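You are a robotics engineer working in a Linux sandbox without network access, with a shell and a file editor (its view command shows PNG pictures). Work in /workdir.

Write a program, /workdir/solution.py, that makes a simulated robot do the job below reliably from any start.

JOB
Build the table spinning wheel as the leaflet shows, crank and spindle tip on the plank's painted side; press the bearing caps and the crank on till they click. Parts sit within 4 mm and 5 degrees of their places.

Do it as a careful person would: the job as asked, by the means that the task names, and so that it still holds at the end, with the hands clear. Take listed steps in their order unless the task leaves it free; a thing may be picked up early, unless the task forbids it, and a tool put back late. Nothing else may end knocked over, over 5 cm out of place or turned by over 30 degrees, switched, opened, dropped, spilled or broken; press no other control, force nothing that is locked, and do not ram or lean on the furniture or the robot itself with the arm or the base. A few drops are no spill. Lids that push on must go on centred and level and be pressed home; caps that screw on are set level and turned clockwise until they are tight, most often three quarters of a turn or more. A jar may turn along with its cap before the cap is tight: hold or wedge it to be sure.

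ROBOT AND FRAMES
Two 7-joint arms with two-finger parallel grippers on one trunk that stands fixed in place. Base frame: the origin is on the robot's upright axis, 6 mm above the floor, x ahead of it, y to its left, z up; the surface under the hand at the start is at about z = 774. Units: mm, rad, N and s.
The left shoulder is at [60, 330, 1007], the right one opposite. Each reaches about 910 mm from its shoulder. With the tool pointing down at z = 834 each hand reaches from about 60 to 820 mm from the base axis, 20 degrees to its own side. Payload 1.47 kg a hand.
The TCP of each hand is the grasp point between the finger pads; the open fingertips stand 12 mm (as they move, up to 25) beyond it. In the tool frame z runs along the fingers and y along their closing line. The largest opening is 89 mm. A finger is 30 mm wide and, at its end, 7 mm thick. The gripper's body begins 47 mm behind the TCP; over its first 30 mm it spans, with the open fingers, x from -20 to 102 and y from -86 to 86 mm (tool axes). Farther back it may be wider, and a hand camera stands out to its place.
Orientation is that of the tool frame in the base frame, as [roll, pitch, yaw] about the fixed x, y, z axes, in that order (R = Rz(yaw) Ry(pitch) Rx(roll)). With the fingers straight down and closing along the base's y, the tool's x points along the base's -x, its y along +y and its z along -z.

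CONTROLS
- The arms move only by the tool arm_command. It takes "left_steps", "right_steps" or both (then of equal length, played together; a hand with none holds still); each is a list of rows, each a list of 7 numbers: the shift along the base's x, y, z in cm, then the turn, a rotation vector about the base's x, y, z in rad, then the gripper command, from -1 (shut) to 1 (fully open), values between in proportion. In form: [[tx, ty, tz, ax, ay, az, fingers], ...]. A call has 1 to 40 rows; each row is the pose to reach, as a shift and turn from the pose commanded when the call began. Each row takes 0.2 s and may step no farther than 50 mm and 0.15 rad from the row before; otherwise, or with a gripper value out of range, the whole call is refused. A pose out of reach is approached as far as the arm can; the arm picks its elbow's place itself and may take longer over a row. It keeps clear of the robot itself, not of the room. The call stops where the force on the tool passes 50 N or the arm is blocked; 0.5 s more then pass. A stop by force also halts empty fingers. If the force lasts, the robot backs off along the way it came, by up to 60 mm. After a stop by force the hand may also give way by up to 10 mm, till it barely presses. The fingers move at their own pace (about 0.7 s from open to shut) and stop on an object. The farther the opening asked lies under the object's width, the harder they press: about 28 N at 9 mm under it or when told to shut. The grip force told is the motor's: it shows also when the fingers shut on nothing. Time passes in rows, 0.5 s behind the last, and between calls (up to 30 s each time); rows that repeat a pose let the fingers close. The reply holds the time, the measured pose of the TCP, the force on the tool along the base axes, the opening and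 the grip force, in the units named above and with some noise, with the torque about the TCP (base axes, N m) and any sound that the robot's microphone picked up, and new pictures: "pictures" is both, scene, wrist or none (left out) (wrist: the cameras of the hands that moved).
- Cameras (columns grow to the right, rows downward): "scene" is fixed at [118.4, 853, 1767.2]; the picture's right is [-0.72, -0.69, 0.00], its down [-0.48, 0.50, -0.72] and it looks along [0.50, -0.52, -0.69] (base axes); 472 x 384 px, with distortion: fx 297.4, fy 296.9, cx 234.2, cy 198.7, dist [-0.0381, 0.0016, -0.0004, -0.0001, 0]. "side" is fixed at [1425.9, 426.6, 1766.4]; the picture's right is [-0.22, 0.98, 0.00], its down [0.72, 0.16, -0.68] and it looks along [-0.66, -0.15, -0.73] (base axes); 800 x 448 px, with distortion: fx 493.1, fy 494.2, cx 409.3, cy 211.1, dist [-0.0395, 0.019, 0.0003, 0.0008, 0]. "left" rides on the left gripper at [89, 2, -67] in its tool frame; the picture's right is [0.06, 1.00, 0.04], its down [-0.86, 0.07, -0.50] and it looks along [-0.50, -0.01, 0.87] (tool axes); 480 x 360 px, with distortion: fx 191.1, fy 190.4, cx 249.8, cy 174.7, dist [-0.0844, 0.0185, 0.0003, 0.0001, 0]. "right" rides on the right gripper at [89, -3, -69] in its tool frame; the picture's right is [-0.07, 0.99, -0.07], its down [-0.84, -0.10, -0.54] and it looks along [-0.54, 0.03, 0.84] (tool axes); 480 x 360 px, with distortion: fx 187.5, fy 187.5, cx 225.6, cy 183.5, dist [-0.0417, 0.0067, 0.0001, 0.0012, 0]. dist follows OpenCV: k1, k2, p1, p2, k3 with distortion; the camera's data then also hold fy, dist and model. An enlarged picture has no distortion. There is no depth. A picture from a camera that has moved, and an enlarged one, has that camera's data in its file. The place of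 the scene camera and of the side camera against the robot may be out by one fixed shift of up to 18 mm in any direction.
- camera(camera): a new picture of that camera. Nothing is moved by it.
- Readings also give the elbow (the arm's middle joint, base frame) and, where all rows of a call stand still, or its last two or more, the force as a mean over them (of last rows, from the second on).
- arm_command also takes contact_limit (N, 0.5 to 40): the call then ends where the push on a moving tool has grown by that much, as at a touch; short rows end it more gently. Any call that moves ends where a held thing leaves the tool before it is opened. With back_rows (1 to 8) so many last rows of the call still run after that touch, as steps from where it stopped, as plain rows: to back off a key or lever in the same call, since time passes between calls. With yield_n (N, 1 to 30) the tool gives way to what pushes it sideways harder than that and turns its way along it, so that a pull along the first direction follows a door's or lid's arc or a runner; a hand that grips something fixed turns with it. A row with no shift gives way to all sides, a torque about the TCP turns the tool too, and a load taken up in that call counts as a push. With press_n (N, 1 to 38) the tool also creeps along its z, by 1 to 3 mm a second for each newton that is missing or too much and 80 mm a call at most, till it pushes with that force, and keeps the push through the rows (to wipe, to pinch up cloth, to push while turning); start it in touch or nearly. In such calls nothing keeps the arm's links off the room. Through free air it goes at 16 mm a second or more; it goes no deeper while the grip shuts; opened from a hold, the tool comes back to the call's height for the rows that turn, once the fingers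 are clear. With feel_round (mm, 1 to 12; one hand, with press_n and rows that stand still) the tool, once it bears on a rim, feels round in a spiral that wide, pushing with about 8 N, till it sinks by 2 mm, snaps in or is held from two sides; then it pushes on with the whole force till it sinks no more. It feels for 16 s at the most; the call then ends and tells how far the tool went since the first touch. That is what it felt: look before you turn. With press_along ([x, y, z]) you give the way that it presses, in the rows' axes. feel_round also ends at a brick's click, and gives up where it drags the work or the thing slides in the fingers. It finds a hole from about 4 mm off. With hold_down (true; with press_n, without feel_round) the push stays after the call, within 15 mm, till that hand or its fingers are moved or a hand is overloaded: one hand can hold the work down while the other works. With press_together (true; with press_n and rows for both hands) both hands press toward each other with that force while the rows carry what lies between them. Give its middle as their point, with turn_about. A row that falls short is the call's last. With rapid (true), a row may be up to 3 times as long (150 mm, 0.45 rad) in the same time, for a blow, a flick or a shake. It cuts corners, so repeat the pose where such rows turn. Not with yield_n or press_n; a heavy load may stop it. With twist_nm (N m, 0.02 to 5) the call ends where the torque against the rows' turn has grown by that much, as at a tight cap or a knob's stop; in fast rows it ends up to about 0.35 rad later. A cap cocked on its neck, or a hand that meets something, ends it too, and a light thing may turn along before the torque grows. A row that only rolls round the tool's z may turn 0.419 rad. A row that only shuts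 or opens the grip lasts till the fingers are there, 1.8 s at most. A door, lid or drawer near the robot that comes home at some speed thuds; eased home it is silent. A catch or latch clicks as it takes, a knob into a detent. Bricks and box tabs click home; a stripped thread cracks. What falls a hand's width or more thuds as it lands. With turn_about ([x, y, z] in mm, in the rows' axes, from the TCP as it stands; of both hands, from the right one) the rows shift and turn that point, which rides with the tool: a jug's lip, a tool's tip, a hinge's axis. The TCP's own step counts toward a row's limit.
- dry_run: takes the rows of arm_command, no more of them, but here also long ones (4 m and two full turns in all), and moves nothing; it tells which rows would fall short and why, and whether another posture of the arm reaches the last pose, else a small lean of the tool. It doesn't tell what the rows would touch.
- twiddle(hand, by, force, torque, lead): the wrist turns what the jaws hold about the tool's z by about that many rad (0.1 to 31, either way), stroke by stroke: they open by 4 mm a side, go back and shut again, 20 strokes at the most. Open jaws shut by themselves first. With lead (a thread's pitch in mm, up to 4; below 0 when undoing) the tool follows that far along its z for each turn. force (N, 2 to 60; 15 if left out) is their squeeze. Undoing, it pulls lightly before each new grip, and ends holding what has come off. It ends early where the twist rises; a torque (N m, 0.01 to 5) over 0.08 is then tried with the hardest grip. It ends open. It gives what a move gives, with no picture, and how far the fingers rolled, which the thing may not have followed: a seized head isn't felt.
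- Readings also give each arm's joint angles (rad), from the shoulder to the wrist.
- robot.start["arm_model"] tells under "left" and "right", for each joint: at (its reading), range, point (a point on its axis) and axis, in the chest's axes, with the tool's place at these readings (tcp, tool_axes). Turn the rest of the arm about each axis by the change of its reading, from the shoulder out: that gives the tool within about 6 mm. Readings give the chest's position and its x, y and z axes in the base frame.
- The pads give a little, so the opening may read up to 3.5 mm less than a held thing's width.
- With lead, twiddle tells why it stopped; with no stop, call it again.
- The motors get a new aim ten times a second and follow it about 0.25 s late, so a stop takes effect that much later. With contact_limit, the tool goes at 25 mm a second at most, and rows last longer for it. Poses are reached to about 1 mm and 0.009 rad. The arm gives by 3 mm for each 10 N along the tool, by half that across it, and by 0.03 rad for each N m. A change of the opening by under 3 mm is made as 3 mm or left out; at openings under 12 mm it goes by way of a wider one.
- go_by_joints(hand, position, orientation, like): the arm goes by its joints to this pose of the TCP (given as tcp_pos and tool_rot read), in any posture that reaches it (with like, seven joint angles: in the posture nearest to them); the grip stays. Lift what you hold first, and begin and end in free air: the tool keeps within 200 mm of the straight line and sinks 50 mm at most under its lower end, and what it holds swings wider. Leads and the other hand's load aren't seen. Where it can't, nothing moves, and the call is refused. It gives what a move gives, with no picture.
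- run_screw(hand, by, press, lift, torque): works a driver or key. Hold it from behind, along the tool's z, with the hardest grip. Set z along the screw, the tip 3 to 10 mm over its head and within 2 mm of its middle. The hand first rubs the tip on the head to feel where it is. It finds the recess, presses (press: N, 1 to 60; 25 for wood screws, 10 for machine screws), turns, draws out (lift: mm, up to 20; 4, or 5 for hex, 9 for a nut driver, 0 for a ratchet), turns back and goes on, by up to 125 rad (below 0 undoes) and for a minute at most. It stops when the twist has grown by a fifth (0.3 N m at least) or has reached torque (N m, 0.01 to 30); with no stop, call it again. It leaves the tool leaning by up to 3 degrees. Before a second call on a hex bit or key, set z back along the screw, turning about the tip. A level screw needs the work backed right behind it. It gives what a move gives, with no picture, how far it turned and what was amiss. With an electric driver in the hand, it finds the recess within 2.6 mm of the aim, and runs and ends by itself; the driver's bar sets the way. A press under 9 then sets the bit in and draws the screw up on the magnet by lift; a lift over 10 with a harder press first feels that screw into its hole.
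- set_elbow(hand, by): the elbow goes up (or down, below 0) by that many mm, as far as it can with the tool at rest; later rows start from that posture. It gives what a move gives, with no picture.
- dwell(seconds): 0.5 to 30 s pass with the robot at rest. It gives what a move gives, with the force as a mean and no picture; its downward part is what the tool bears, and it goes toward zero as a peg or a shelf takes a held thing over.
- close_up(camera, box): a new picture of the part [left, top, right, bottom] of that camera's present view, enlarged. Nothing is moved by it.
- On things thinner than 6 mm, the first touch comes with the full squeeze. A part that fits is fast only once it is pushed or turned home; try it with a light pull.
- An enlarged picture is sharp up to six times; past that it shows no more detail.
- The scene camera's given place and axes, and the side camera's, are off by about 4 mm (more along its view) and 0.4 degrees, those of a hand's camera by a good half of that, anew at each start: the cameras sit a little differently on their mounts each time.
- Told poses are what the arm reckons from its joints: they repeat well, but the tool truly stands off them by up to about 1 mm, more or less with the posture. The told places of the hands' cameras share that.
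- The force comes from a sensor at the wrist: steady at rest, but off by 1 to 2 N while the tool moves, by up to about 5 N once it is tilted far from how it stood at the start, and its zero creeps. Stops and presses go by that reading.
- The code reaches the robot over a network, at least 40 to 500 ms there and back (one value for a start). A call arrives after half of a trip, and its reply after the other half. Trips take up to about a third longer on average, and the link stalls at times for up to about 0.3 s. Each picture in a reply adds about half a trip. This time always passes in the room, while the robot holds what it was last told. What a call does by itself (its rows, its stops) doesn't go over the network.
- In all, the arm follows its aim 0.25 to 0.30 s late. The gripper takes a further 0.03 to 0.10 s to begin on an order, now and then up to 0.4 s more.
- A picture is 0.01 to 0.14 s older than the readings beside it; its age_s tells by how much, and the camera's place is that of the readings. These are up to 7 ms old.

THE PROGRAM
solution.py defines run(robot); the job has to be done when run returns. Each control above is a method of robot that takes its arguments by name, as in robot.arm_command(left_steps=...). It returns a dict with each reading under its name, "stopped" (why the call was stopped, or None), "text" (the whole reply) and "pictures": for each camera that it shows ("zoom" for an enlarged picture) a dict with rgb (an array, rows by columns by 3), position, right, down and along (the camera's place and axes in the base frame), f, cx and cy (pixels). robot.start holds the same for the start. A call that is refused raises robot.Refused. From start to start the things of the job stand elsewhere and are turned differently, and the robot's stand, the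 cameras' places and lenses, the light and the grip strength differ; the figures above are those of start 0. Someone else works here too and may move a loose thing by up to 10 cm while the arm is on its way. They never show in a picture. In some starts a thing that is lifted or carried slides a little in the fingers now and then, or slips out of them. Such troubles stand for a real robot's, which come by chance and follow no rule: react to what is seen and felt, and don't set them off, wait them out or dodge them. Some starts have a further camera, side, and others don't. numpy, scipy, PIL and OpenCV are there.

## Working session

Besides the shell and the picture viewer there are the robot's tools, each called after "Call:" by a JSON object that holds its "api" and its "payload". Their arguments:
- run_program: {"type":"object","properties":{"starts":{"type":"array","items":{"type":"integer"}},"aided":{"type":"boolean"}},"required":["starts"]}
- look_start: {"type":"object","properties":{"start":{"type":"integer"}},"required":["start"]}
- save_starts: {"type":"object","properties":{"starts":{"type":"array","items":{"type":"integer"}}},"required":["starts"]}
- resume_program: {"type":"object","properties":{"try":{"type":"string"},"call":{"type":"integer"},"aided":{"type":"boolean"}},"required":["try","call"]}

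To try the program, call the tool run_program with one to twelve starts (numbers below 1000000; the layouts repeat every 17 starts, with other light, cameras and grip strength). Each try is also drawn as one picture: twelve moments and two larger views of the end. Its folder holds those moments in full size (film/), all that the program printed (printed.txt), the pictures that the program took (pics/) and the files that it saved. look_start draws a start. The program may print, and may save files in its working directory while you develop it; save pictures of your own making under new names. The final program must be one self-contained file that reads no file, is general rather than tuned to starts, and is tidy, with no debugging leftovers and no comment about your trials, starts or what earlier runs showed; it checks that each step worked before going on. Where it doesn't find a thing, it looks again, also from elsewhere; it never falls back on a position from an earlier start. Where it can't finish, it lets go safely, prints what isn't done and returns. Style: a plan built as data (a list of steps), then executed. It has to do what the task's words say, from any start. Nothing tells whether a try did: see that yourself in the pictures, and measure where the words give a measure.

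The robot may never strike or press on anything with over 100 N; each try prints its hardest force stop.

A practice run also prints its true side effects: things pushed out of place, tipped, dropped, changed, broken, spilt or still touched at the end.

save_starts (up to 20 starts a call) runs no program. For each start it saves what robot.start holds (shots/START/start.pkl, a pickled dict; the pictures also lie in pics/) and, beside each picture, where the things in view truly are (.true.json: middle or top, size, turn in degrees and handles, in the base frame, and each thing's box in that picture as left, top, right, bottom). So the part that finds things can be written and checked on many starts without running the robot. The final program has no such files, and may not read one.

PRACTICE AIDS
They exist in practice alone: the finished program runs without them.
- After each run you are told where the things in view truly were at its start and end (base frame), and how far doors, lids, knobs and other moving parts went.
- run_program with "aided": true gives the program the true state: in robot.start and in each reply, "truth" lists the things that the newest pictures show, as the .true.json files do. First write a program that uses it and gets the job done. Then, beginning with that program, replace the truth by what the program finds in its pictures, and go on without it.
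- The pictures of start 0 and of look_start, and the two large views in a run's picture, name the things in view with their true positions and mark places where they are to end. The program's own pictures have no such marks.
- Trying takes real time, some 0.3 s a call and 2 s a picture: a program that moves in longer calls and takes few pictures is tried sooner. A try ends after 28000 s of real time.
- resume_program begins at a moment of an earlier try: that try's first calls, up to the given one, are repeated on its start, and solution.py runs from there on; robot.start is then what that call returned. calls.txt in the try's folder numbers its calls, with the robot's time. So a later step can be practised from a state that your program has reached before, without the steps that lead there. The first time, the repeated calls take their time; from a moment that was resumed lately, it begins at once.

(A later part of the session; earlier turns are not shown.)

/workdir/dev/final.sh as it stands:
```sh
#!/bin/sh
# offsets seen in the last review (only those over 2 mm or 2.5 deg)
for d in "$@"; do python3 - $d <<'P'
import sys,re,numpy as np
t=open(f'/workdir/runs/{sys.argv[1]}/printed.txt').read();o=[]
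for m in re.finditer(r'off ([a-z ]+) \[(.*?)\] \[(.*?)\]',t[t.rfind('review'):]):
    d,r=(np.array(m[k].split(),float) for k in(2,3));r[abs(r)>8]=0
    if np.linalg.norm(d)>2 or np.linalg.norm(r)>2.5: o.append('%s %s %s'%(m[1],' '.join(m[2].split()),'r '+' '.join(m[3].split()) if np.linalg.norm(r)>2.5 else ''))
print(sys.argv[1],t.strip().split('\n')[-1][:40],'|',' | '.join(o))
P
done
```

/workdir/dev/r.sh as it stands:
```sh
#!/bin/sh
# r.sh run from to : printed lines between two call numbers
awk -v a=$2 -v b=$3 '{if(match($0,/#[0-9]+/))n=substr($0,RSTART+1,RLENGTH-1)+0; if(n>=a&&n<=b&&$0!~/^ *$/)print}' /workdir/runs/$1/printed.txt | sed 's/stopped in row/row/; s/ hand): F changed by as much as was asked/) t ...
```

Call:
{"api": "run_program", "payload": {"starts": [200,201,202,203,204,205,206,207,208,209,210,211]}}

```text
start 200: the program ran to its end; ended at 908 s after 418 calls; force stops 0; side effects: none; picture: runs/038_start200/film.png
truly, at the start (base frame, mm): spinning wheel plank middle [524.0, 12.0, 813.0], turned 22.0 degrees; tall post middle [650.0, 389.0, 852.0], turned 104.0 degrees; short post middle [557.0, -269.0, 824.0], turned 5.0 degrees; tall post middle [673.0, 296.0, 852.0], turned 104.0 degrees; short post middle [563.0, -335.0, 824.0], turned 95.0 degrees; spoked wheel middle [754.0, 365.0, 891.0], turned -76.0 degrees; green spindle middle [711.0, -398.0, 825.0], turned -85.0 degrees; distaff middle [747.0, -257.0, 865.0], turned -87.0 degrees; dressed wool cone middle [700.0, -347.0, 830.0], turned 72.0 degrees; blue yarn bobbin middle [646.0, -290.0, 825.0], turned 19.0 degrees; bearing cap middle [586.0, 355.0, 815.0], turned -31.0 degrees; bearing cap middle [613.0, 265.0, 815.0], turned 171.0 degrees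; red crank middle [556.0, -414.0, 822.0], turned 12.0 degrees; spindle parts board middle [658.0, -331.0, 806.0], turned -85.0 degrees
truly, at the end (base frame, mm): spinning wheel plank middle [524.0, 12.0, 813.0], turned 22.0 degrees; tall post middle [463.0, -50.0, 856.0], turned -158.0 degrees; short post middle [647.0, 89.0, 828.0], turned 22.0 degrees; tall post middle [437.0, 14.0, 856.0], turned -158.0 degrees; short post middle [666.0, 43.0, 828.0], turned 22.0 degrees; spoked wheel middle [453.0, -24.0, 911.0], turned 22.0 degrees; green spindle middle [664.0, 48.0, 857.0], turned 22.0 degrees; distaff middle [559.0, 78.0, 869.0], turned 170.0 degrees; dressed wool cone middle [560.0, 78.0, 930.0], turned 170.0 degrees; blue yarn bobbin middle [595.0, -10.0, 829.0], turned -18.0 degrees; bearing cap middle [463.0, -50.0, 926.0], turned -158.0 degrees; bearing cap middle [437.0, 14.0, 926.0], turned -158.0 degrees; red crank middle [476.0, -82.0, 892.0], turned 22.0 degrees; small green t-shirt middle [460.0, 759.0, 817.0], its own corners (two of the hem, then the upper outer ends) [[437.0, 713.0, 789.0], [446.0, 778.0, 789.0], [444.0, 846.0, 789.0], [493.0, 692.0, 789.0]], the middle of its top edge [477.0, 813.0, 810.0], 20% lying open; small wicker basket middle [454.0, 758.0, 819.0], turned -93.0 degrees; saffron mortar middle [674.0, 665.0, 816.0], turned -93.0 degrees
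truly, parts that move: pepper mill crank turns from 0 (shut) to 360 (open) degrees: 0 at the start, 0 to 0 on the way, 0 at the end

start 201: the program ran to its end; ended at 1022 s after 471 calls; force stops 0; side effects: none; picture: runs/038_start201/film.png
truly, at the start (base frame, mm): spinning wheel plank middle [510.0, 129.0, 819.0], turned 120.0 degrees; tall post middle [636.0, 518.0, 858.0], turned 99.0 degrees; short post middle [512.0, -160.0, 830.0], turned 98.0 degrees; tall post middle [651.0, 425.0, 858.0], turned 99.0 degrees; short post middle [521.0, -225.0, 830.0], turned 97.0 degrees; spoked wheel middle [736.0, 486.0, 897.0], turned -81.0 degrees; green spindle middle [671.0, -281.0, 831.0], turned -82.0 degrees; distaff middle [700.0, -138.0, 871.0], turned 141.0 degrees; dressed wool cone middle [659.0, -229.0, 837.0], turned -150.0 degrees; blue yarn bobbin middle [567.0, -161.0, 831.0], turned -93.0 degrees; bearing cap middle [584.0, 495.0, 821.0], turned 81.0 degrees; bearing cap middle [578.0, 408.0, 821.0], turned -121.0 degrees; red crank middle [530.0, -305.0, 828.0], turned 80.0 degrees
truly, at the end (base frame, mm): spinning wheel plank middle [510.0, 129.0, 819.0], turned 120.0 degrees; tall post middle [580.0, 77.0, 862.0], turned -60.0 degrees; short post middle [418.0, 239.0, 834.0], turned -60.0 degrees; tall post middle [521.0, 42.0, 862.0], turned -60.0 degrees; short post middle [460.0, 264.0, 834.0], turned -60.0 degrees; spoked wheel middle [558.0, 63.0, 917.0], turned 120.0 degrees; green spindle middle [457.0, 262.0, 863.0], turned 120.0 degrees; distaff middle [441.0, 154.0, 875.0], turned 126.0 degrees; dressed wool cone middle [440.0, 154.0, 936.0], turned -165.0 degrees; blue yarn bobbin middle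 [523.0, 202.0, 835.0], turned 178.0 degrees; bearing cap middle [580.0, 77.0, 932.0], turned -60.0 degrees; bearing cap middle [521.0, 42.0, 932.0], turned 120.0 degrees; red crank middle [611.0, 94.0, 898.0], turned 120.0 degrees; saffron mortar middle [638.0, 785.0, 822.0], turned -92.0 degrees; small green t-shirt middle [421.0, 874.0, 823.0], its own corners (two of the hem, then the upper outer ends) [[399.0, 827.0, 796.0], [407.0, 892.0, 795.0], [403.0, 960.0, 795.0], [456.0, 807.0, 795.0]], the middle of its top edge [438.0, 928.0, 816.0], 20% lying open; small wicker basket middle [416.0, 873.0, 826.0], turned -92.0 degrees
truly, parts that move: pepper mill crank turns from 0 (shut) to 360 (open) degrees: 0 at the start, 0 to 0 on the way, 0 at the end

start 202: the program ran to its end; ended at 916 s after 489 calls; force stops 0; side effects: none; picture: runs/038_start202/film.png
truly, at the start (base frame, mm): spinning wheel plank middle [540.0, 121.0, 818.0], turned 140.0 degrees; tall post middle [649.0, -241.0, 858.0], turned -91.0 degrees; short post middle [678.0, 371.0, 829.0], turned 165.0 degrees; tall post middle [651.0, -145.0, 858.0], turned -91.0 degrees; short post middle [696.0, 436.0, 829.0], turned -106.0 degrees; spoked wheel middle [549.0, -216.0, 892.0], turned 92.0 degrees; green spindle middle [580.0, 548.0, 830.0], turned 74.0 degrees; distaff middle [495.0, 428.0, 871.0], turned -40.0 degrees; dressed wool cone middle [554.0, 490.0, 836.0], turned -51.0 degrees; blue yarn bobbin middle [580.0, 406.0, 830.0], turned -50.0 degrees; bearing cap middle [710.0, -228.0, 820.0], turned -104.0 degrees; bearing cap middle [717.0, -161.0, 820.0], turned 62.0 degrees; red crank middle [690.0, 521.0, 827.0], turned 49.0 degrees;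 wheel parts board middle [612.0, -192.0, 844.0], turned 89.0 degrees; spindle parts board middle [606.0, 466.0, 811.0], turned 74.0 degrees; saffron mortar middle [559.0, 796.0, 821.0], turned -88.0 degrees
truly, at the end (base frame, mm): spinning wheel plank middle [540.0, 121.0, 818.0], turned 140.0 degrees; tall post middle [624.0, 94.0, 861.0], turned -41.0 degrees; short post middle [414.0, 195.0, 833.0], turned 140.0 degrees; tall post middle [579.0, 41.0, 861.0], turned -41.0 degrees; short post middle [447.0, 233.0, 833.0], turned -40.0 degrees; spoked wheel middle [607.0, 74.0, 917.0], turned 139.0 degrees; green spindle middle [444.0, 229.0, 862.0], turned 140.0 degrees; distaff middle [465.0, 121.0, 874.0], turned -95.0 degrees; dressed wool cone middle [466.0, 121.0, 936.0], turned -106.0 degrees; blue yarn bobbin middle [527.0, 194.0, 834.0], turned 0.0 degrees; bearing cap middle [624.0, 94.0, 932.0], turned -41.0 degrees; bearing cap middle [579.0, 41.0, 932.0], turned 139.0 degrees; red crank middle [648.0, 122.0, 898.0], turned 139.0 degrees; saffron mortar middle [559.0, 796.0, 821.0], turned -88.0 degrees; spindle parts board middle [606.0, 465.0, 811.0], turned 75.0 degrees; brass pestle middle [666.0, 771.0, 800.0], turned 168.0 degrees
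truly, parts that move: pepper mill crank turns from 0 (shut) to 360 (open) degrees: 0 at the start, 0 to 0 on the way, 0 at the end; pepper mill drawer slides from 0 (shut) to 70 (open) mm: -0 at the start, -0 to -0 on the way, -0 at the end

start 203: the program ran to its end; ended at 1436 s after 626 calls; force stops 0; side effects: none; picture: runs/038_start203/film.png
truly, at the start (base frame, mm): spinning wheel plank middle [542.0, 167.0, 807.0], turned 15.0 degrees; tall post middle [568.0, 520.0, 847.0], turned 106.0 degrees; short post middle [551.0, -125.0, 818.0], turned 95.0 degrees; tall post middle [595.0, 425.0, 847.0], turned 106.0 degrees; short post middle [562.0, -193.0, 818.0], turned 99.0 degrees; spoked wheel middle [676.0, 499.0, 887.0], turned -74.0 degrees; green spindle middle [720.0, -246.0, 818.0], turned -81.0 degrees; distaff middle [746.0, -97.0, 860.0], turned -14.0 degrees; dressed wool cone middle [689.0, -177.0, 824.0], turned 22.0 degrees; blue yarn bobbin middle [614.0, -123.0, 819.0], turned 153.0 degrees; bearing cap middle [499.0, 488.0, 808.0], turned 65.0 degrees; bearing cap middle [545.0, 400.0, 808.0], turned 51.0 degrees; red crank middle [582.0, -239.0, 816.0], turned 121.0 degrees; spindle parts board middle [660.0, -181.0, 799.0], turned -81.0 degrees; wheel parts board middle [620.0, 483.0, 833.0], turned -74.0 degrees
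truly, at the end (base frame, mm): spinning wheel plank middle [543.0, 169.0, 807.0], turned 14.0 degrees; tall post middle [470.0, 114.0, 851.0], turned 14.0 degrees; short post middle [680.0, 230.0, 822.0], turned 14.0 degrees; tall post middle [453.0, 184.0, 851.0], turned -166.0 degrees; short post middle [692.0, 180.0, 822.0], turned 14.0 degrees; spoked wheel middle [464.0, 139.0, 908.0], turned 14.0 degrees; green spindle middle [692.0, 184.0, 852.0], turned 14.0 degrees; distaff middle [588.0, 232.0, 864.0], turned -76.0 degrees; dressed wool cone middle [589.0, 232.0, 928.0], turned 126.0 degrees; blue yarn bobbin middle [611.0, 136.0, 822.0], turned 15.0 degrees; bearing cap middle [470.0, 114.0, 924.0], turned 14.0 degrees; bearing cap middle [453.0, 185.0, 924.0], turned -166.0 degrees; red crank middle [480.0, 77.0, 889.0], turned 14.0 degrees; saffron mortar middle [514.0, 771.0, 808.0], turned -84.0 degrees; brass pestle middle [623.0, 753.0, 787.0], turned 172.0 degrees; pepper mill crank middle [813.0, 753.0, 968.0], turned to 0.0 degrees (shut 0.0, open 360.0)
truly, parts that move: pepper mill crank turns from 0 (shut) to 360 (open) degrees: 0 at the start, 0 to 0 on the way, 0 at the end

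start 204: the program ran to its end; ended at 971 s after 448 calls; force stops 0; side effects: none; picture: runs/038_start204/film.png
truly, at the start (base frame, mm): spinning wheel plank middle [512.0, -13.0, 806.0], turned 30.0 degrees; tall post middle [586.0, -333.0, 847.0], turned 76.0 degrees; short post middle [640.0, 379.0, 818.0], turned 64.0 degrees; tall post middle [560.0, -427.0, 847.0], turned 75.0 degrees; short post middle [609.0, 317.0, 818.0], turned -26.0 degrees; spoked wheel middle [667.0, -406.0, 887.0], turned -105.0 degrees; green spindle middle [706.0, 182.0, 818.0], turned -116.0 degrees; distaff middle [814.0, 288.0, 860.0], turned 155.0 degrees; dressed wool cone middle [727.0, 229.0, 824.0], turned -91.0 degrees; blue yarn bobbin middle [727.0, 327.0, 818.0], turned 99.0 degrees; bearing cap middle [514.0, -300.0, 808.0], turned -10.0 degrees; bearing cap middle [483.0, -409.0, 808.0], turned -59.0 degrees; red crank middle [576.0, 254.0, 815.0], turned -49.0 degrees; small green t-shirt middle [466.0, 748.0, 809.0], its own corners (two of the hem, then the upper outer ends) [[441.0, 702.0, 781.0], [453.0, 766.0, 781.0], [453.0, 835.0, 781.0], [497.0, 679.0, 781.0]], the middle of its top edge [485.0, 801.0, 802.0], 20% lying open; small wicker basket middle [460.0, 747.0, 811.0], turned -95.0 degrees; saffron mortar middle [677.0, 646.0, 808.0], turned -95.0 degrees
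truly, at the end (base frame, mm): spinning wheel plank middle [512.0, -13.0, 806.0], turned 30.0 degrees; tall post middle [422.0, -24.0, 851.0], turned 30.0 degrees; short post middle [653.0, 39.0, 822.0], turned 30.0 degrees; tall post middle [458.0, -85.0, 851.0], turned 30.0 degrees; short post middle [628.0, 83.0, 822.0], turned -150.0 degrees; spoked wheel middle [444.0, -62.0, 908.0], turned 30.0 degrees; green spindle middle [651.0, 43.0, 852.0], turned 30.0 degrees; distaff middle [539.0, 59.0, 864.0], turned 51.0 degrees; dressed wool cone middle [540.0, 59.0, 927.0], turned -151.0 degrees; blue yarn bobbin middle [588.0, -26.0, 822.0], turned 70.0 degrees; bearing cap middle [422.0, -24.0, 923.0], turned 29.0 degrees; bearing cap middle [458.0, -85.0, 923.0], turned -151.0 degrees; red crank middle [477.0, -117.0, 888.0], turned 30.0 degrees; small green t-shirt middle [466.0, 748.0, 809.0], its own corners (two of the hem, then the upper outer ends) [[441.0, 702.0, 781.0], [453.0, 766.0, 781.0], [453.0, 835.0, 781.0], [497.0, 679.0, 781.0]], the middle of its top edge [485.0, 801.0, 802.0], 20% lying open; small wicker basket middle [460.0, 747.0, 811.0], turned -95.0 degrees; saffron mortar middle [677.0, 646.0, 808.0], turned -95.0 degrees
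truly, parts that move: pepper mill crank turns from 0 (shut) to 360 (open) degrees: 0 at the start, 0 to 0 on the way, 0 at the end

start 205: the program ran to its end; ended at 890 s after 438 calls; force stops 0; side effects: none; picture: runs/038_start205/film.png
truly, at the start (base frame, mm): spinning wheel plank middle [463.0, 94.0, 817.0], turned -24.0 degrees; tall post middle [587.0, 575.0, 855.0], turned 70.0 degrees; short post middle [520.0, -165.0, 828.0], turned 110.0 degrees; tall post middle [555.0, 487.0, 855.0], turned 70.0 degrees; short post middle [541.0, -227.0, 828.0], turned 110.0 degrees; spoked wheel middle [658.0, 499.0, 894.0], turned -110.0 degrees; green spindle middle [697.0, -250.0, 828.0], turned -70.0 degrees; distaff middle [697.0, -107.0, 868.0], turned 127.0 degrees; dressed wool cone middle [652.0, -204.0, 834.0], turned -103.0 degrees; blue yarn bobbin middle [605.0, -123.0, 828.0], turned 163.0 degrees; bearing cap middle [516.0, 579.0, 819.0], turned 69.0 degrees; bearing cap middle [485.0, 499.0, 819.0], turned 57.0 degrees; red crank middle [571.0, -273.0, 826.0], turned 135.0 degrees; spindle parts board middle [631.0, -200.0, 810.0], turned -70.0 degrees
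truly, at the end (base frame, mm): spinning wheel plank middle [463.0, 94.0, 817.0], turned -24.0 degrees; tall post middle [377.0, 95.0, 859.0], turned -24.0 degrees; short post middle [600.0, 60.0, 832.0], turned -23.0 degrees; tall post middle [404.0, 157.0, 859.0], turned -24.0 degrees; short post middle [581.0, 15.0, 832.0], turned -24.0 degrees; spoked wheel middle [388.0, 119.0, 913.0], turned -23.0 degrees; green spindle middle [583.0, 19.0, 860.0], turned -24.0 degrees; distaff middle [533.0, 114.0, 872.0], turned -122.0 degrees; dressed wool cone middle [533.0, 115.0, 932.0], turned -21.0 degrees; blue yarn bobbin middle [495.0, 29.0, 832.0], turned 49.0 degrees; bearing cap middle [377.0, 95.0, 928.0], turned 156.0 degrees; bearing cap middle [404.0, 157.0, 928.0], turned 156.0 degrees; red crank middle [363.0, 63.0, 895.0], turned -23.0 degrees; wheel parts board middle [606.0, 518.0, 842.0], turned -110.0 degrees; saffron mortar middle [587.0, 814.0, 820.0], turned -90.0 degrees; small green t-shirt middle [368.0, 896.0, 821.0], its own corners (two of the hem, then the upper outer ends) [[348.0, 848.0, 794.0], [353.0, 914.0, 793.0], [347.0, 982.0, 794.0], [405.0, 831.0, 794.0]], the middle of its top edge [383.0, 951.0, 814.0], 20% lying open
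truly, parts that move: pepper mill crank turns from 0 (shut) to 360 (open) degrees: 0 at the start, 0 to 0 on the way, 0 at the end

start 206: the program ran to its end; ended at 1259 s after 586 calls; force stops 0; side effects: none; picture: runs/038_start206/film.png
truly, at the start (base frame, mm): spinning wheel plank middle [461.0, -7.0, 819.0], turned -2.0 degrees; tall post middle [607.0, -401.0, 858.0], turned -89.0 degrees; short post middle [704.0, 276.0, 830.0], turned -82.0 degrees; tall post middle [603.0, -306.0, 858.0], turned 90.0 degrees; short post middle [695.0, 342.0, 830.0], turned 8.0 degrees; spoked wheel middle [510.0, -358.0, 897.0], turned 92.0 degrees; green spindle middle [543.0, 397.0, 830.0], turned 98.0 degrees; distaff middle [515.0, 253.0, 871.0], turned 30.0 degrees; dressed wool cone middle [538.0, 309.0, 836.0], turned -93.0 degrees; blue yarn bobbin middle [639.0, 263.0, 831.0], turned -25.0 degrees; bearing cap middle [659.0, -398.0, 820.0], turned -81.0 degrees; bearing cap middle [673.0, -282.0, 820.0], turned -84.0 degrees; red crank middle [654.0, 405.0, 828.0], turned 7.0 degrees; spindle parts board middle [600.0, 333.0, 811.0], turned 98.0 degrees; saffron mortar middle [568.0, 648.0, 822.0], turned -92.0 degrees; brass pestle middle [672.0, 615.0, 800.0], turned 164.0 degrees
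truly, at the end (base frame, mm): spinning wheel plank middle [461.0, -7.0, 819.0], turned -2.0 degrees; tall post middle [379.0, -38.0, 862.0], turned -2.0 degrees; short post middle [605.0, 12.0, 834.0], turned 178.0 degrees; tall post middle [382.0, 31.0, 862.0], turned 178.0 degrees; short post middle [603.0, -38.0, 834.0], turned -2.0 degrees; spoked wheel middle [380.0, -10.0, 917.0], turned -2.0 degrees; green spindle middle [604.0, -34.0, 863.0], turned -2.0 degrees; distaff middle [520.0, 38.0, 875.0], turned -33.0 degrees; dressed wool cone middle [521.0, 38.0, 936.0], turned -126.0 degrees; blue yarn bobbin middle [516.0, -57.0, 834.0], turned -57.0 degrees; bearing cap middle [379.0, -38.0, 932.0], turned 178.0 degrees; bearing cap middle [382.0, 31.0, 932.0], turned -3.0 degrees; red crank middle [378.0, -73.0, 898.0], turned -2.0 degrees; saffron mortar middle [568.0, 648.0, 822.0], turned -92.0 degrees; small green t-shirt middle [351.0, 737.0, 822.0], its own corners (two of the hem, then the upper outer ends) [[329.0, 689.0, 795.0], [337.0, 755.0, 795.0], [333.0, 823.0, 795.0], [386.0, 670.0, 795.0]], the middle of its top edge [367.0, 791.0, 815.0], 20% lying open; small wicker basket middle [345.0, 735.0, 825.0], turned -92.0 degrees
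truly, parts that move: pepper mill drawer slides from 0 (shut) to 70 (open) mm: -0 at the start, -0 to -0 on the way, -0 at the end

start 207: the program ran to its end; ended at 1009 s after 460 calls; force stops 0; side effects: none; picture: runs/038_start207/film.png
truly, at the start (base frame, mm): spinning wheel plank middle [542.0, 63.0, 820.0], turned 123.0 degrees; tall post middle [715.0, 442.0, 860.0], turned 75.0 degrees; short post middle [570.0, -214.0, 831.0], turned 87.0 degrees; tall post middle [689.0, 347.0, 860.0], turned 75.0 degrees; short post middle [572.0, -282.0, 831.0], turned 97.0 degrees; spoked wheel middle [796.0, 369.0, 901.0], turned -105.0 degrees; green spindle middle [721.0, -358.0, 832.0], turned -89.0 degrees; distaff middle [768.0, -214.0, 874.0], turned -126.0 degrees; dressed wool cone middle [688.0, -263.0, 838.0], turned -18.0 degrees; blue yarn bobbin middle [640.0, -196.0, 832.0], turned 43.0 degrees; bearing cap middle [636.0, 445.0, 821.0], turned -39.0 degrees; bearing cap middle [636.0, 365.0, 821.0], turned -58.0 degrees; red crank middle [603.0, -348.0, 829.0], turned -13.0 degrees
truly, at the end (base frame, mm): spinning wheel plank middle [542.0, 63.0, 820.0], turned 123.0 degrees; tall post middle [617.0, 12.0, 864.0], turned 123.0 degrees; short post middle [441.0, 174.0, 835.0], turned 123.0 degrees; tall post middle [557.0, -27.0, 864.0], turned -57.0 degrees; short post middle [484.0, 202.0, 835.0], turned 123.0 degrees; spoked wheel middle [594.0, -3.0, 921.0], turned 123.0 degrees; green spindle middle [480.0, 200.0, 865.0], turned 123.0 degrees; distaff middle [469.0, 86.0, 877.0], turned -139.0 degrees; dressed wool cone middle [469.0, 87.0, 941.0], turned 30.0 degrees; blue yarn bobbin middle [552.0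, 139.0, 836.0], turned 75.0 degrees; bearing cap middle [617.0, 12.0, 937.0], turned -55.0 degrees; bearing cap middle [557.0, -27.0, 937.0], turned 123.0 degrees; red crank middle [648.0, 32.0, 902.0], turned 123.0 degrees; small green t-shirt middle [512.0, 772.0, 822.0], its own corners (two of the hem, then the upper outer ends) [[487.0, 726.0, 795.0], [499.0, 791.0, 794.0], [500.0, 859.0, 794.0], [543.0, 703.0, 794.0]], the middle of its top edge [532.0, 825.0, 815.0], 20% lying open; small wicker basket middle [506.0, 771.0, 825.0], turned -96.0 degrees; saffron mortar middle [722.0, 669.0, 821.0], turned -96.0 degrees
truly, parts that move: pepper mill crank turns from 0 (shut) to 360 (open) degrees: 0 at the start, 0 to 0 on the way, 0 at the end

start 208: the program ran to its end; ended at 902 s after 428 calls; force stops 0; side effects: none; picture: runs/038_start208/film.png
truly, at the start (base frame, mm): spinning wheel plank middle [661.0, 78.0, 801.0], turned -147.0 degrees; tall post middle [638.0, 445.0, 839.0], turned 95.0 degrees; short post middle [616.0, -118.0, 812.0], turned 85.0 degrees; tall post middle [646.0, 352.0, 839.0], turned 96.0 degrees; short post middle [609.0, -183.0, 812.0], turned 90.0 degrees; spoked wheel middle [735.0, 406.0, 877.0], turned -85.0 degrees; green spindle middle [741.0, -270.0, 812.0], turned -95.0 degrees; distaff middle [801.0, -140.0, 852.0], turned 38.0 degrees; dressed wool cone middle [733.0, -221.0, 818.0], turned 177.0 degrees; blue yarn bobbin middle [677.0, -107.0, 812.0], turned -105.0 degrees; bearing cap middle [572.0, 431.0, 802.0], turned 25.0 degrees; bearing cap middle [575.0, 321.0, 802.0], turned -82.0 degrees; red crank middle [596.0, -273.0, 809.0], turned -175.0 degrees; spindle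 parts board middle [702.0, -196.0, 793.0], turned -95.0 degrees; wheel parts board middle [679.0, 402.0, 826.0], turned -85.0 degrees
truly, at the end (base frame, mm): spinning wheel plank middle [661.0, 78.0, 801.0], turned -147.0 degrees; tall post middle [709.0, 150.0, 843.0], turned 33.0 degrees; short post middle [556.0, -18.0, 815.0], turned 33.0 degrees; tall post middle [746.0, 92.0, 843.0], turned 33.0 degrees; short post middle [530.0, 23.0, 815.0], turned -147.0 degrees; spoked wheel middle [725.0, 126.0, 897.0], turned -147.0 degrees; green spindle middle [532.0, 20.0, 844.0], turned -147.0 degrees; distaff middle [639.0, 8.0, 855.0], turned 148.0 degrees; dressed wool cone middle [639.0, 9.0, 916.0], turned 135.0 degrees; blue yarn bobbin middle [589.0, 87.0, 816.0], turned 123.0 degrees; bearing cap middle [709.0, 150.0, 912.0], turned -148.0 degrees; bearing cap middle [746.0, 92.0, 912.0], turned 33.0 degrees; red crank middle [692.0, 178.0, 879.0], turned -147.0 degrees; small green t-shirt middle [393.0, 796.0, 805.0], its own corners (two of the hem, then the upper outer ends) [[376.0, 747.0, 777.0], [377.0, 813.0, 777.0], [368.0, 880.0, 777.0], [434.0, 733.0, 777.0]], the middle of its top edge [405.0, 852.0, 798.0], 20% lying open; saffron mortar middle [617.0, 727.0, 804.0], turned -87.0 degrees; small wicker basket middle [388.0, 795.0, 807.0], turned -87.0 degrees
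truly, parts that move: pepper mill crank turns from 0 (shut) to 360 (open) degrees: 0 at the start, 0 to 0 on the way, 0 at the end

start 209: the program ran to its end; ended at 1222 s after 544 calls; force stops 0; side effects: none; picture: runs/038_start209/film.png
truly, at the start (base frame, mm): spinning wheel plank middle [525.0, 22.0, 816.0], turned -21.0 degrees; tall post middle [553.0, 473.0, 856.0], turned 99.0 degrees; short post middle [525.0, -226.0, 828.0], turned -177.0 degrees; tall post middle [568.0, 378.0, 856.0], turned 99.0 degrees; short post middle [529.0, -293.0, 827.0], turned -88.0 degrees; spoked wheel middle [655.0, 441.0, 895.0], turned -81.0 degrees; green spindle middle [676.0, -363.0, 828.0], turned -87.0 degrees; distaff middle [718.0, -220.0, 869.0], turned 151.0 degrees; dressed wool cone middle [644.0, -277.0, 834.0], turned 2.0 degrees; blue yarn bobbin middle [590.0, -244.0, 828.0], turned 111.0 degrees; bearing cap middle [485.0, 441.0, 818.0], turned 33.0 degrees; bearing cap middle [488.0, 364.0, 818.0], turned 123.0 degrees; red crank middle [524.0, -380.0, 825.0], turned -93.0 degrees; spindle parts board middle [625.0, -293.0, 809.0], turned -87.0 degrees; wheel parts board middle [598.0, 432.0, 842.0], turned -81.0 degrees
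truly, at the end (base frame, mm): spinning wheel plank middle [525.0, 21.0, 816.0], turned -21.0 degrees; tall post middle [436.0, 18.0, 860.0], turned 159.0 degrees; short post middle [669.0, -7.0, 831.0], turned 159.0 degrees; tall post middle [460.0, 83.0, 860.0], turned 159.0 degrees; short post middle [651.0, -54.0, 831.0], turned 159.0 degrees; spoked wheel middle [445.0, 43.0, 916.0], turned -20.0 degrees; green spindle middle [653.0, -48.0, 861.0], turned -21.0 degrees; distaff middle [596.0, 45.0, 873.0], turned 167.0 degrees; dressed wool cone middle [596.0, 46.0, 935.0], turned 72.0 degrees; blue yarn bobbin middle [561.0, -45.0, 832.0], turned 112.0 degrees; bearing cap middle [436.0, 18.0, 931.0], turned -21.0 degrees; bearing cap middle [460.0, 83.0, 931.0], turned 158.0 degrees; red crank middle [423.0, -16.0, 897.0], turned -20.0 degrees; saffron mortar middle [545.0, 701.0, 819.0], turned -87.0 degrees; small green t-shirt middle [322.0, 772.0, 819.0], its own corners (two of the hem, then the upper outer ends) [[304.0, 723.0, 792.0], [306.0, 788.0, 792.0], [297.0, 856.0, 792.0], [362.0, 708.0, 792.0]], the middle of its top edge [333.0, 827.0, 812.0], 20% lying open; brass pestle middle [652.0, 676.0, 797.0], turned 169.0 degrees
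truly, parts that move: pepper mill crank turns from 0 (shut) to 360 (open) degrees: 0 at the start, 0 to 0 on the way, 0 at the end

start 210: the program ran to its end; ended at 913 s after 438 calls; force stops 0; side effects: none; picture: runs/038_start210/film.png
truly, at the start (base frame, mm): spinning wheel plank middle [537.0, -116.0, 821.0], turned 135.0 degrees; tall post middle [692.0, -500.0, 861.0], turned -84.0 degrees; short post middle [737.0, 215.0, 833.0], turned 114.0 degrees; tall post middle [682.0, -403.0, 861.0], turned -84.0 degrees; short post middle [714.0, 279.0, 833.0], turned -74.0 degrees; spoked wheel middle [593.0, -441.0, 896.0], turned 90.0 degrees; green spindle middle [552.0, 304.0, 833.0], turned 109.0 degrees; distaff middle [552.0, 155.0, 874.0], turned 16.0 degrees; dressed wool cone middle [611.0, 217.0, 839.0], turned -57.0 degrees; blue yarn bobbin middle [648.0, 172.0, 833.0], turned -138.0 degrees; bearing cap middle [770.0, -468.0, 823.0], turned 126.0 degrees; bearing cap middle [727.0, -408.0, 823.0], turned 111.0 degrees; red crank middle [651.0, 340.0, 830.0], turned 149.0 degrees; spindle parts board middle [621.0, 251.0, 814.0], turned 109.0 degrees
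truly, at the end (base frame, mm): spinning wheel plank middle [537.0, -116.0, 821.0], turned 135.0 degrees; tall post middle [620.0, -151.0, 865.0], turned -45.0 degrees; short post middle [416.0, -30.0, 836.0], turned 135.0 degrees; tall post middle [570.0, -200.0, 865.0], turned -46.0 degrees; short post middle [453.0, 6.0, 836.0], turned -45.0 degrees; spoked wheel middle [601.0, -169.0, 922.0], turned 135.0 degrees; green spindle middle [449.0, 2.0, 866.0], turned 135.0 degrees; distaff middle [461.0, -109.0, 878.0], turned -15.0 degrees; dressed wool cone middle [461.0, -109.0, 941.0], turned -87.0 degrees; blue yarn bobbin middle [531.0, -40.0, 837.0], turned -139.0 degrees; bearing cap middle [620.0, -151.0, 937.0], turned -45.0 degrees; bearing cap middle [570.0, -200.0, 937.0], turned -47.0 degrees; red crank middle [647.0, -124.0, 902.0], turned 135.0 degrees; small green t-shirt middle [346.0, 634.0, 824.0], its own corners (two of the hem, then the upper outer ends) [[329.0, 584.0, 797.0], [330.0, 650.0, 796.0], [320.0, 718.0, 796.0], [388.0, 571.0, 796.0]], the middle of its top edge [357.0, 690.0, 817.0], 20% lying open; saffron mortar middle [571.0, 567.0, 823.0], turned -86.0 degrees; small wicker basket middle [341.0, 632.0, 827.0], turned -86.0 degrees
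truly, parts that move: pepper mill drawer slides from 0 (shut) to 70 (open) mm: -0 at the start, -0 to -0 on the way, -0 at the end

start 211: the program ran to its end; ended at 874 s after 425 calls; force stops 0; side effects: none; picture: runs/038_start211/film.png
truly, at the start (base frame, mm): spinning wheel plank middle [484.0, 149.0, 807.0], turned 158.0 degrees; tall post middle [610.0, 486.0, 846.0], turned 93.0 degrees; short post middle [508.0, -141.0, 818.0], turned -98.0 degrees; tall post middle [615.0, 390.0, 846.0], turned 93.0 degrees; short post middle [502.0, -207.0, 818.0], turned 85.0 degrees; spoked wheel middle [707.0, 443.0, 885.0], turned -87.0 degrees; green spindle middle [637.0, -295.0, 818.0], turned -95.0 degrees; distaff middle [697.0, -161.0, 858.0], turned -19.0 degrees; dressed wool cone middle [629.0, -199.0, 824.0], turned -99.0 degrees; blue yarn bobbin middle [598.0, -155.0, 818.0], turned 161.0 degrees; bearing cap middle [546.0, 503.0, 808.0], turned 165.0 degrees; bearing cap middle [537.0, 397.0, 808.0], turned 85.0 degrees; red crank middle [501.0, -269.0, 815.0], turned 79.0 degrees; spindle parts board middle [597.0, -220.0, 799.0], turned -95.0 degrees; wheel parts board middle [650.0, 440.0, 832.0], turned -87.0 degrees
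truly, at the end (base frame, mm): spinning wheel plank middle [484.0, 150.0, 807.0], turned 158.0 degrees; tall post middle [572.0, 152.0, 849.0], turned -22.0 degrees; short post middle [342.0, 180.0, 821.0], turned -22.0 degrees; tall post middle [547.0, 88.0, 849.0], turned -22.0 degrees; short post middle [360.0, 225.0, 821.0], turned 159.0 degrees; spoked wheel middle [563.0, 129.0, 905.0], turned 158.0 degrees; green spindle middle [359.0, 222.0, 850.0], turned 158.0 degrees; distaff middle [414.0, 127.0, 862.0], turned -56.0 degrees; dressed wool cone middle [414.0, 127.0, 924.0], turned -17.0 degrees; blue yarn bobbin middle [449.0, 215.0, 822.0], turned -131.0 degrees; bearing cap middle [572.0, 152.0, 920.0], turned -22.0 degrees; bearing cap middle [547.0, 88.0, 920.0], turned -22.0 degrees; red crank middle [587.0, 186.0, 886.0], turned 158.0 degrees; small green t-shirt middle [433.0, 876.0, 810.0], its own corners (two of the hem, then the upper outer ends) [[410.0, 829.0, 783.0], [420.0, 894.0, 782.0], [418.0, 963.0, 782.0], [466.0, 808.0, 782.0]], the middle of its top edge [451.0, 930.0, 803.0], 20% lying open; saffron mortar middle [647.0, 780.0, 809.0], turned -94.0 degrees; small wicker basket middle [428.0, 875.0, 813.0], turned -94.0 degrees
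truly, parts that move: pepper mill crank turns from 0 (shut) to 360 (open) degrees: 0 at the start, 0 to 0 on the way, 0 at the end
```

```bash
cd /workdir; cat > dev/s.sh <<'E'
#!/bin/sh
# s.sh batch: troubles of each run of a batch
for d in runs/$1_start*; do printf -- "--%s snaps %s: " ${d##*start} $(grep -c snap $d/printed.txt); grep -E "Trouble|SLIDE|STRAIGHTEN|Not done|built|thud|Traceback|Error|refused" $d/printed.txt | sed 's/Trouble: the //; s/The spinning wheel is //' | cut -c1-70 | uniq -c | tr -s ' ' | tr '\n' '|'; echo; done
E
sh dev/s.sh 038
```

```text
--200 snaps 3:  1 built.|
--201 snaps 3:  1 crank is not where it was| 1 built.|
--202 snaps 3:  1 wheel has moved| 1 built.|
--203 snaps 3:  1 #174 heard: thud | stopped in row 7 (left hand): the held thing lef| 1 bearing cap left the fingers| 1 front cap did not click| 1 front cap sits askew| 1 short post has moved| 1 STRAIGHTEN rear cap| 1 distaff is not seen in its place| 1 STRAIGHTEN crank| 1 built.|
--204 snaps 3:  1 built.|
--205 snaps 3:  1 built.|
--206 snaps 3:  1 #136 heard: thud | stopped in row 21 (right hand): the held thing l| 1 bearing cap left the fingers| 1 #288 heard: thud | stopped in row 9 (right hand): the held thing le| 1 crank left the fingers| 1 Trouble: no hand can take the crank| 1 built.|
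--207 snaps 3:  1 built.|
--208 snaps 3:  1 built.|
--209 snaps 3:  2 tall post left the fingers| 1 Trouble: no hand can take the tall post| 1 built.|
--210 snaps 3:  1 built.|
--211 snaps 3:  1 built.|
```

```bash
cd /workdir; grep -nE "WRONG|LEANS|STRAIGHTEN|Trouble|snap|pressed|see plank|short -?[0-9]" runs/038_start203/printed.txt | cut -d: -f2- | cut -c1-100 | tr -s ' ' | tr '\n' '|'; echo; sh dev/final.sh $(ls runs | grep ^038)
```

```text
 #70 see plank 0.94 d[ 0.2 -0.3 -0. ] r[0. 0. 0.] | #74 short -0.4 w 15.6| #94 see plank 0.84 d[-0.3 -0.3 -0. ] r[-0. -0. -0.] | #99 short -1.1 w 15.6| #121 short 5.1 w 23.5| #143 short 1.1 w 37.6| #158 heard: snap [-1.3, 1.3, 20.2]| #151-159 pressed|Trouble: the bearing cap left the fingers| #238 short 1.4 w 38.1| #247-265 pressed| off front cap [-0. -6.9 -1.2] [ 0.4 -0.5 -3.8] WRONG|Trouble: the front cap did not click| off front cap [-0. -7. -1.2] [-0. 0.4 -3.8] WRONG| off front cap [-0.6 -7.2 -0.7] [ 0.4 0.6 -3.9] WRONG|Trouble: the front cap sits askew| off front cap [-0.6 -7.2 -0.7] [ 0.4 0.6 -3.9] WRONG| #318 short 1.1 w 37.2| #333 heard: snap [-1.5, 0.2, 19.1]| #326-334 pressed| #360 short 1.7 w 22.4| #378 heard: snap [-6.7, 22.2, 4.7]| #370-379 pressed| #403 see plank 0.95 d[ 2.2 -0.9 -0. ] r[-0. 0. -0.8] | #406 short -0.8 w 21.6|Trouble: the short post has moved| off rear cap [ 1.1 3. -1.8] [ 0.4 -0.7 1.4] LEANS| STRAIGHTEN rear cap| #454 see plank 0.84 d[-0.5 0. -0. ] r[-0. 0. -0.1] | #456 short 1.3 w 21.6| #482 short -0.8 w 25.5| #505 see plank 0.82 d[ 0.4 0.7 -0. ] r[ 0. -0. -0.1] | #513 short -2.3 w 9.7|Trouble: the distaff is not seen in its place| #540 short -0.0 w 44.9| #560 see plank 0.53 d[-0. -0.4 -0. ] r[-0. -0. -0.1] | #574 short -1.1 w 32.3| off crank [ 0.7 -2.2 -2. ] [-0.5 0.2 0.8] LEANS| STRAIGHTEN crank|
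038_start200 The spinning wheel is built. | 
038_start201 The spinning wheel is built. | rear short post 0.1 -1.1 -1. r 1.7 0.2 -2.2 | spindle 0.3 -2. -1.3 
038_start202 The spinning wheel is built. | rear tall post 0.1 0.3 -2.4  | front tall post 1. -0.4 -2.4  | rear cap -0.3 -0.2 -2.3  | front cap 1.7 -0.6 -2.5  | crank 0.7 -1.3 -2.  | spindle -0.6 -1.1 -1.7 
038_start203 The spinning wheel is built. | 
038_start204 The spinning wheel is built. | 
038_start205 The spinning wheel is built. | crank 0.3 0.7 -2.2 
038_start206 The spinning wheel is built. | crank 0.8 1. -1.6 
038_start207 The spinning wheel is built. | 
038_start208 The spinning wheel is built. | front cap -0.4 -2.3 -0.6 
038_start209 The spinning wheel is built. | 
038_start210 The spinning wheel is built. | rear cap -1.4 0.8 -1.6 
038_start211 The spinning wheel is built. | crank -0.4 -1.4 -2. 
```

```bash
cd /workdir; sh dev/r.sh 038_start203 196 272 | cut -c1-110 | tr -s ' '; grep -n "def add" -A14 src/h_bench.py; grep -n "def height_of" -A8 src/h_bench.py
```

```text
 #196 best [473.2 382.7 781.6] [-0. -1. -0.1] 0.49 
 #200 best [473.5 382.7 782.5] [-0. -1. 0.] 0.60 
== #200 t=493 front cap
 #204 see tall post 0.64 d[-0.4 -0.2 0.1] r[-0.2 0.4 0.4] 
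 pick left lean [1, 0] open 47
 #206 see bearing cap 0.70 d[ 0. -0.5 -0. ] r[ 0. -0. 0.3] 
 #210 see HELD bearing cap 0.59 d[0.6 0.2 0.4] r[ 0.2 -0.3 -0. ] 
 #214 see HELD bearing cap 0.80 d[-0.8 -0.2 1.1] r[ 0.1 3.1 -0. ] 
 #215 row 12 (left) touch [-0.5, 0.2, 0.1]
== #218 t=554 front cap
 #222 see tall post 0.66 d[ 0.4 0.1 -0.3] r[ 0.2 -0.4 -0. ] 
 pick left lean [46, 45] open 47
 #224 see bearing cap 0.49 d[-0.1 -3.5 -0. ] r[-1.1 -4.4 0. ] 
 #230 see HELD bearing cap 0.59 d[0.3 0.1 0.4] r[ 0. -1.3 -0.1] 
 #234 see HELD bearing cap 0.67 d[-8.4 0.2 4.8] r[-0.3 10.8 -0.2] 
 #235 see tall post 0.81 d[-0.5 1.1 0. ] r[-0. 0. -0.] 
 #238 row 7 (left) touch [0.5, 0.2, 1.0]
 #238 short 1.4 w 38.1
 #242 see bearing cap 0.51 d[-1. -0.8 -0.5] r[ 0.4 0.4 -0.3] 
 off front cap [-0.8 -0.5 -0.5] [ 0.6 0.6 -0.3] 
== #242 t=613 front cap
 #247-265 pressed
 #272 see tall post 0.43 d[ 0.7 -0.9 -0. ] r[-0.2 0.4 0.4] 
 #272 see bearing cap 0.72 d[ 3.6 -6.6 -0.7] r[-0.2 -0.7 -3. ] 
 off front cap [-0. -6.9 -1.2] [ 0.4 -0.5 -3.8] WRONG
88:    def add(self, part):
89-        if -5 < self.height_of(part) < 0:
90-            part.pose = shifted(part.pose, -Z * self.height_of(part))
91-        self.parts.append(part)
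92-
93-    def has_room_for(self, part):
94-        return not any(other.shape.contains(apply(inv(other.pose), part.cloud), 3).any() for other in self.parts)
95-
96-    def is_amid_work(self, part):
97-        return self.ground([])[cells(part.middle)] < self.table + SIDE_CLUTTER / 2
98-
99-    def ground(self, parts):
100-        """The levels, and round the work a bank that covers whatever else may stand there."""
101-        x = (MAP_CORNER[0] + CELL * np.indices(MAP_CELLS)[0]).astype(np.float32)
102-        if not self.surveyed:
79:    def height_of(self, part):
80-        """How far the part is over the level under its middle."""
81-        return part.corners[:, 2].min() - self.levels()[cells(part.middle)]
82-
83-    def spots(self, centre, half, step):
84-        spots = grid(*[np.arange(-half, half, step)] * 2, [0]) + centre
85-        spots[:, 2] = self.levels()[cells(spots)]
86-        return spots
87-
```

```bash
cd /workdir; cat src/*.py > solution.py; awk 'length>120' solution.py | wc -l; python -c "import solution"; cp solution.py bak/final2.py; python -c "print([s%17 for s in (212,213,214,215,216,9006,9007,9008,31001,47005,52005,68004)])"
```

```text
0
[8, 9, 10, 11, 12, 13, 14, 15, 10, 0, 2, 4]
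```

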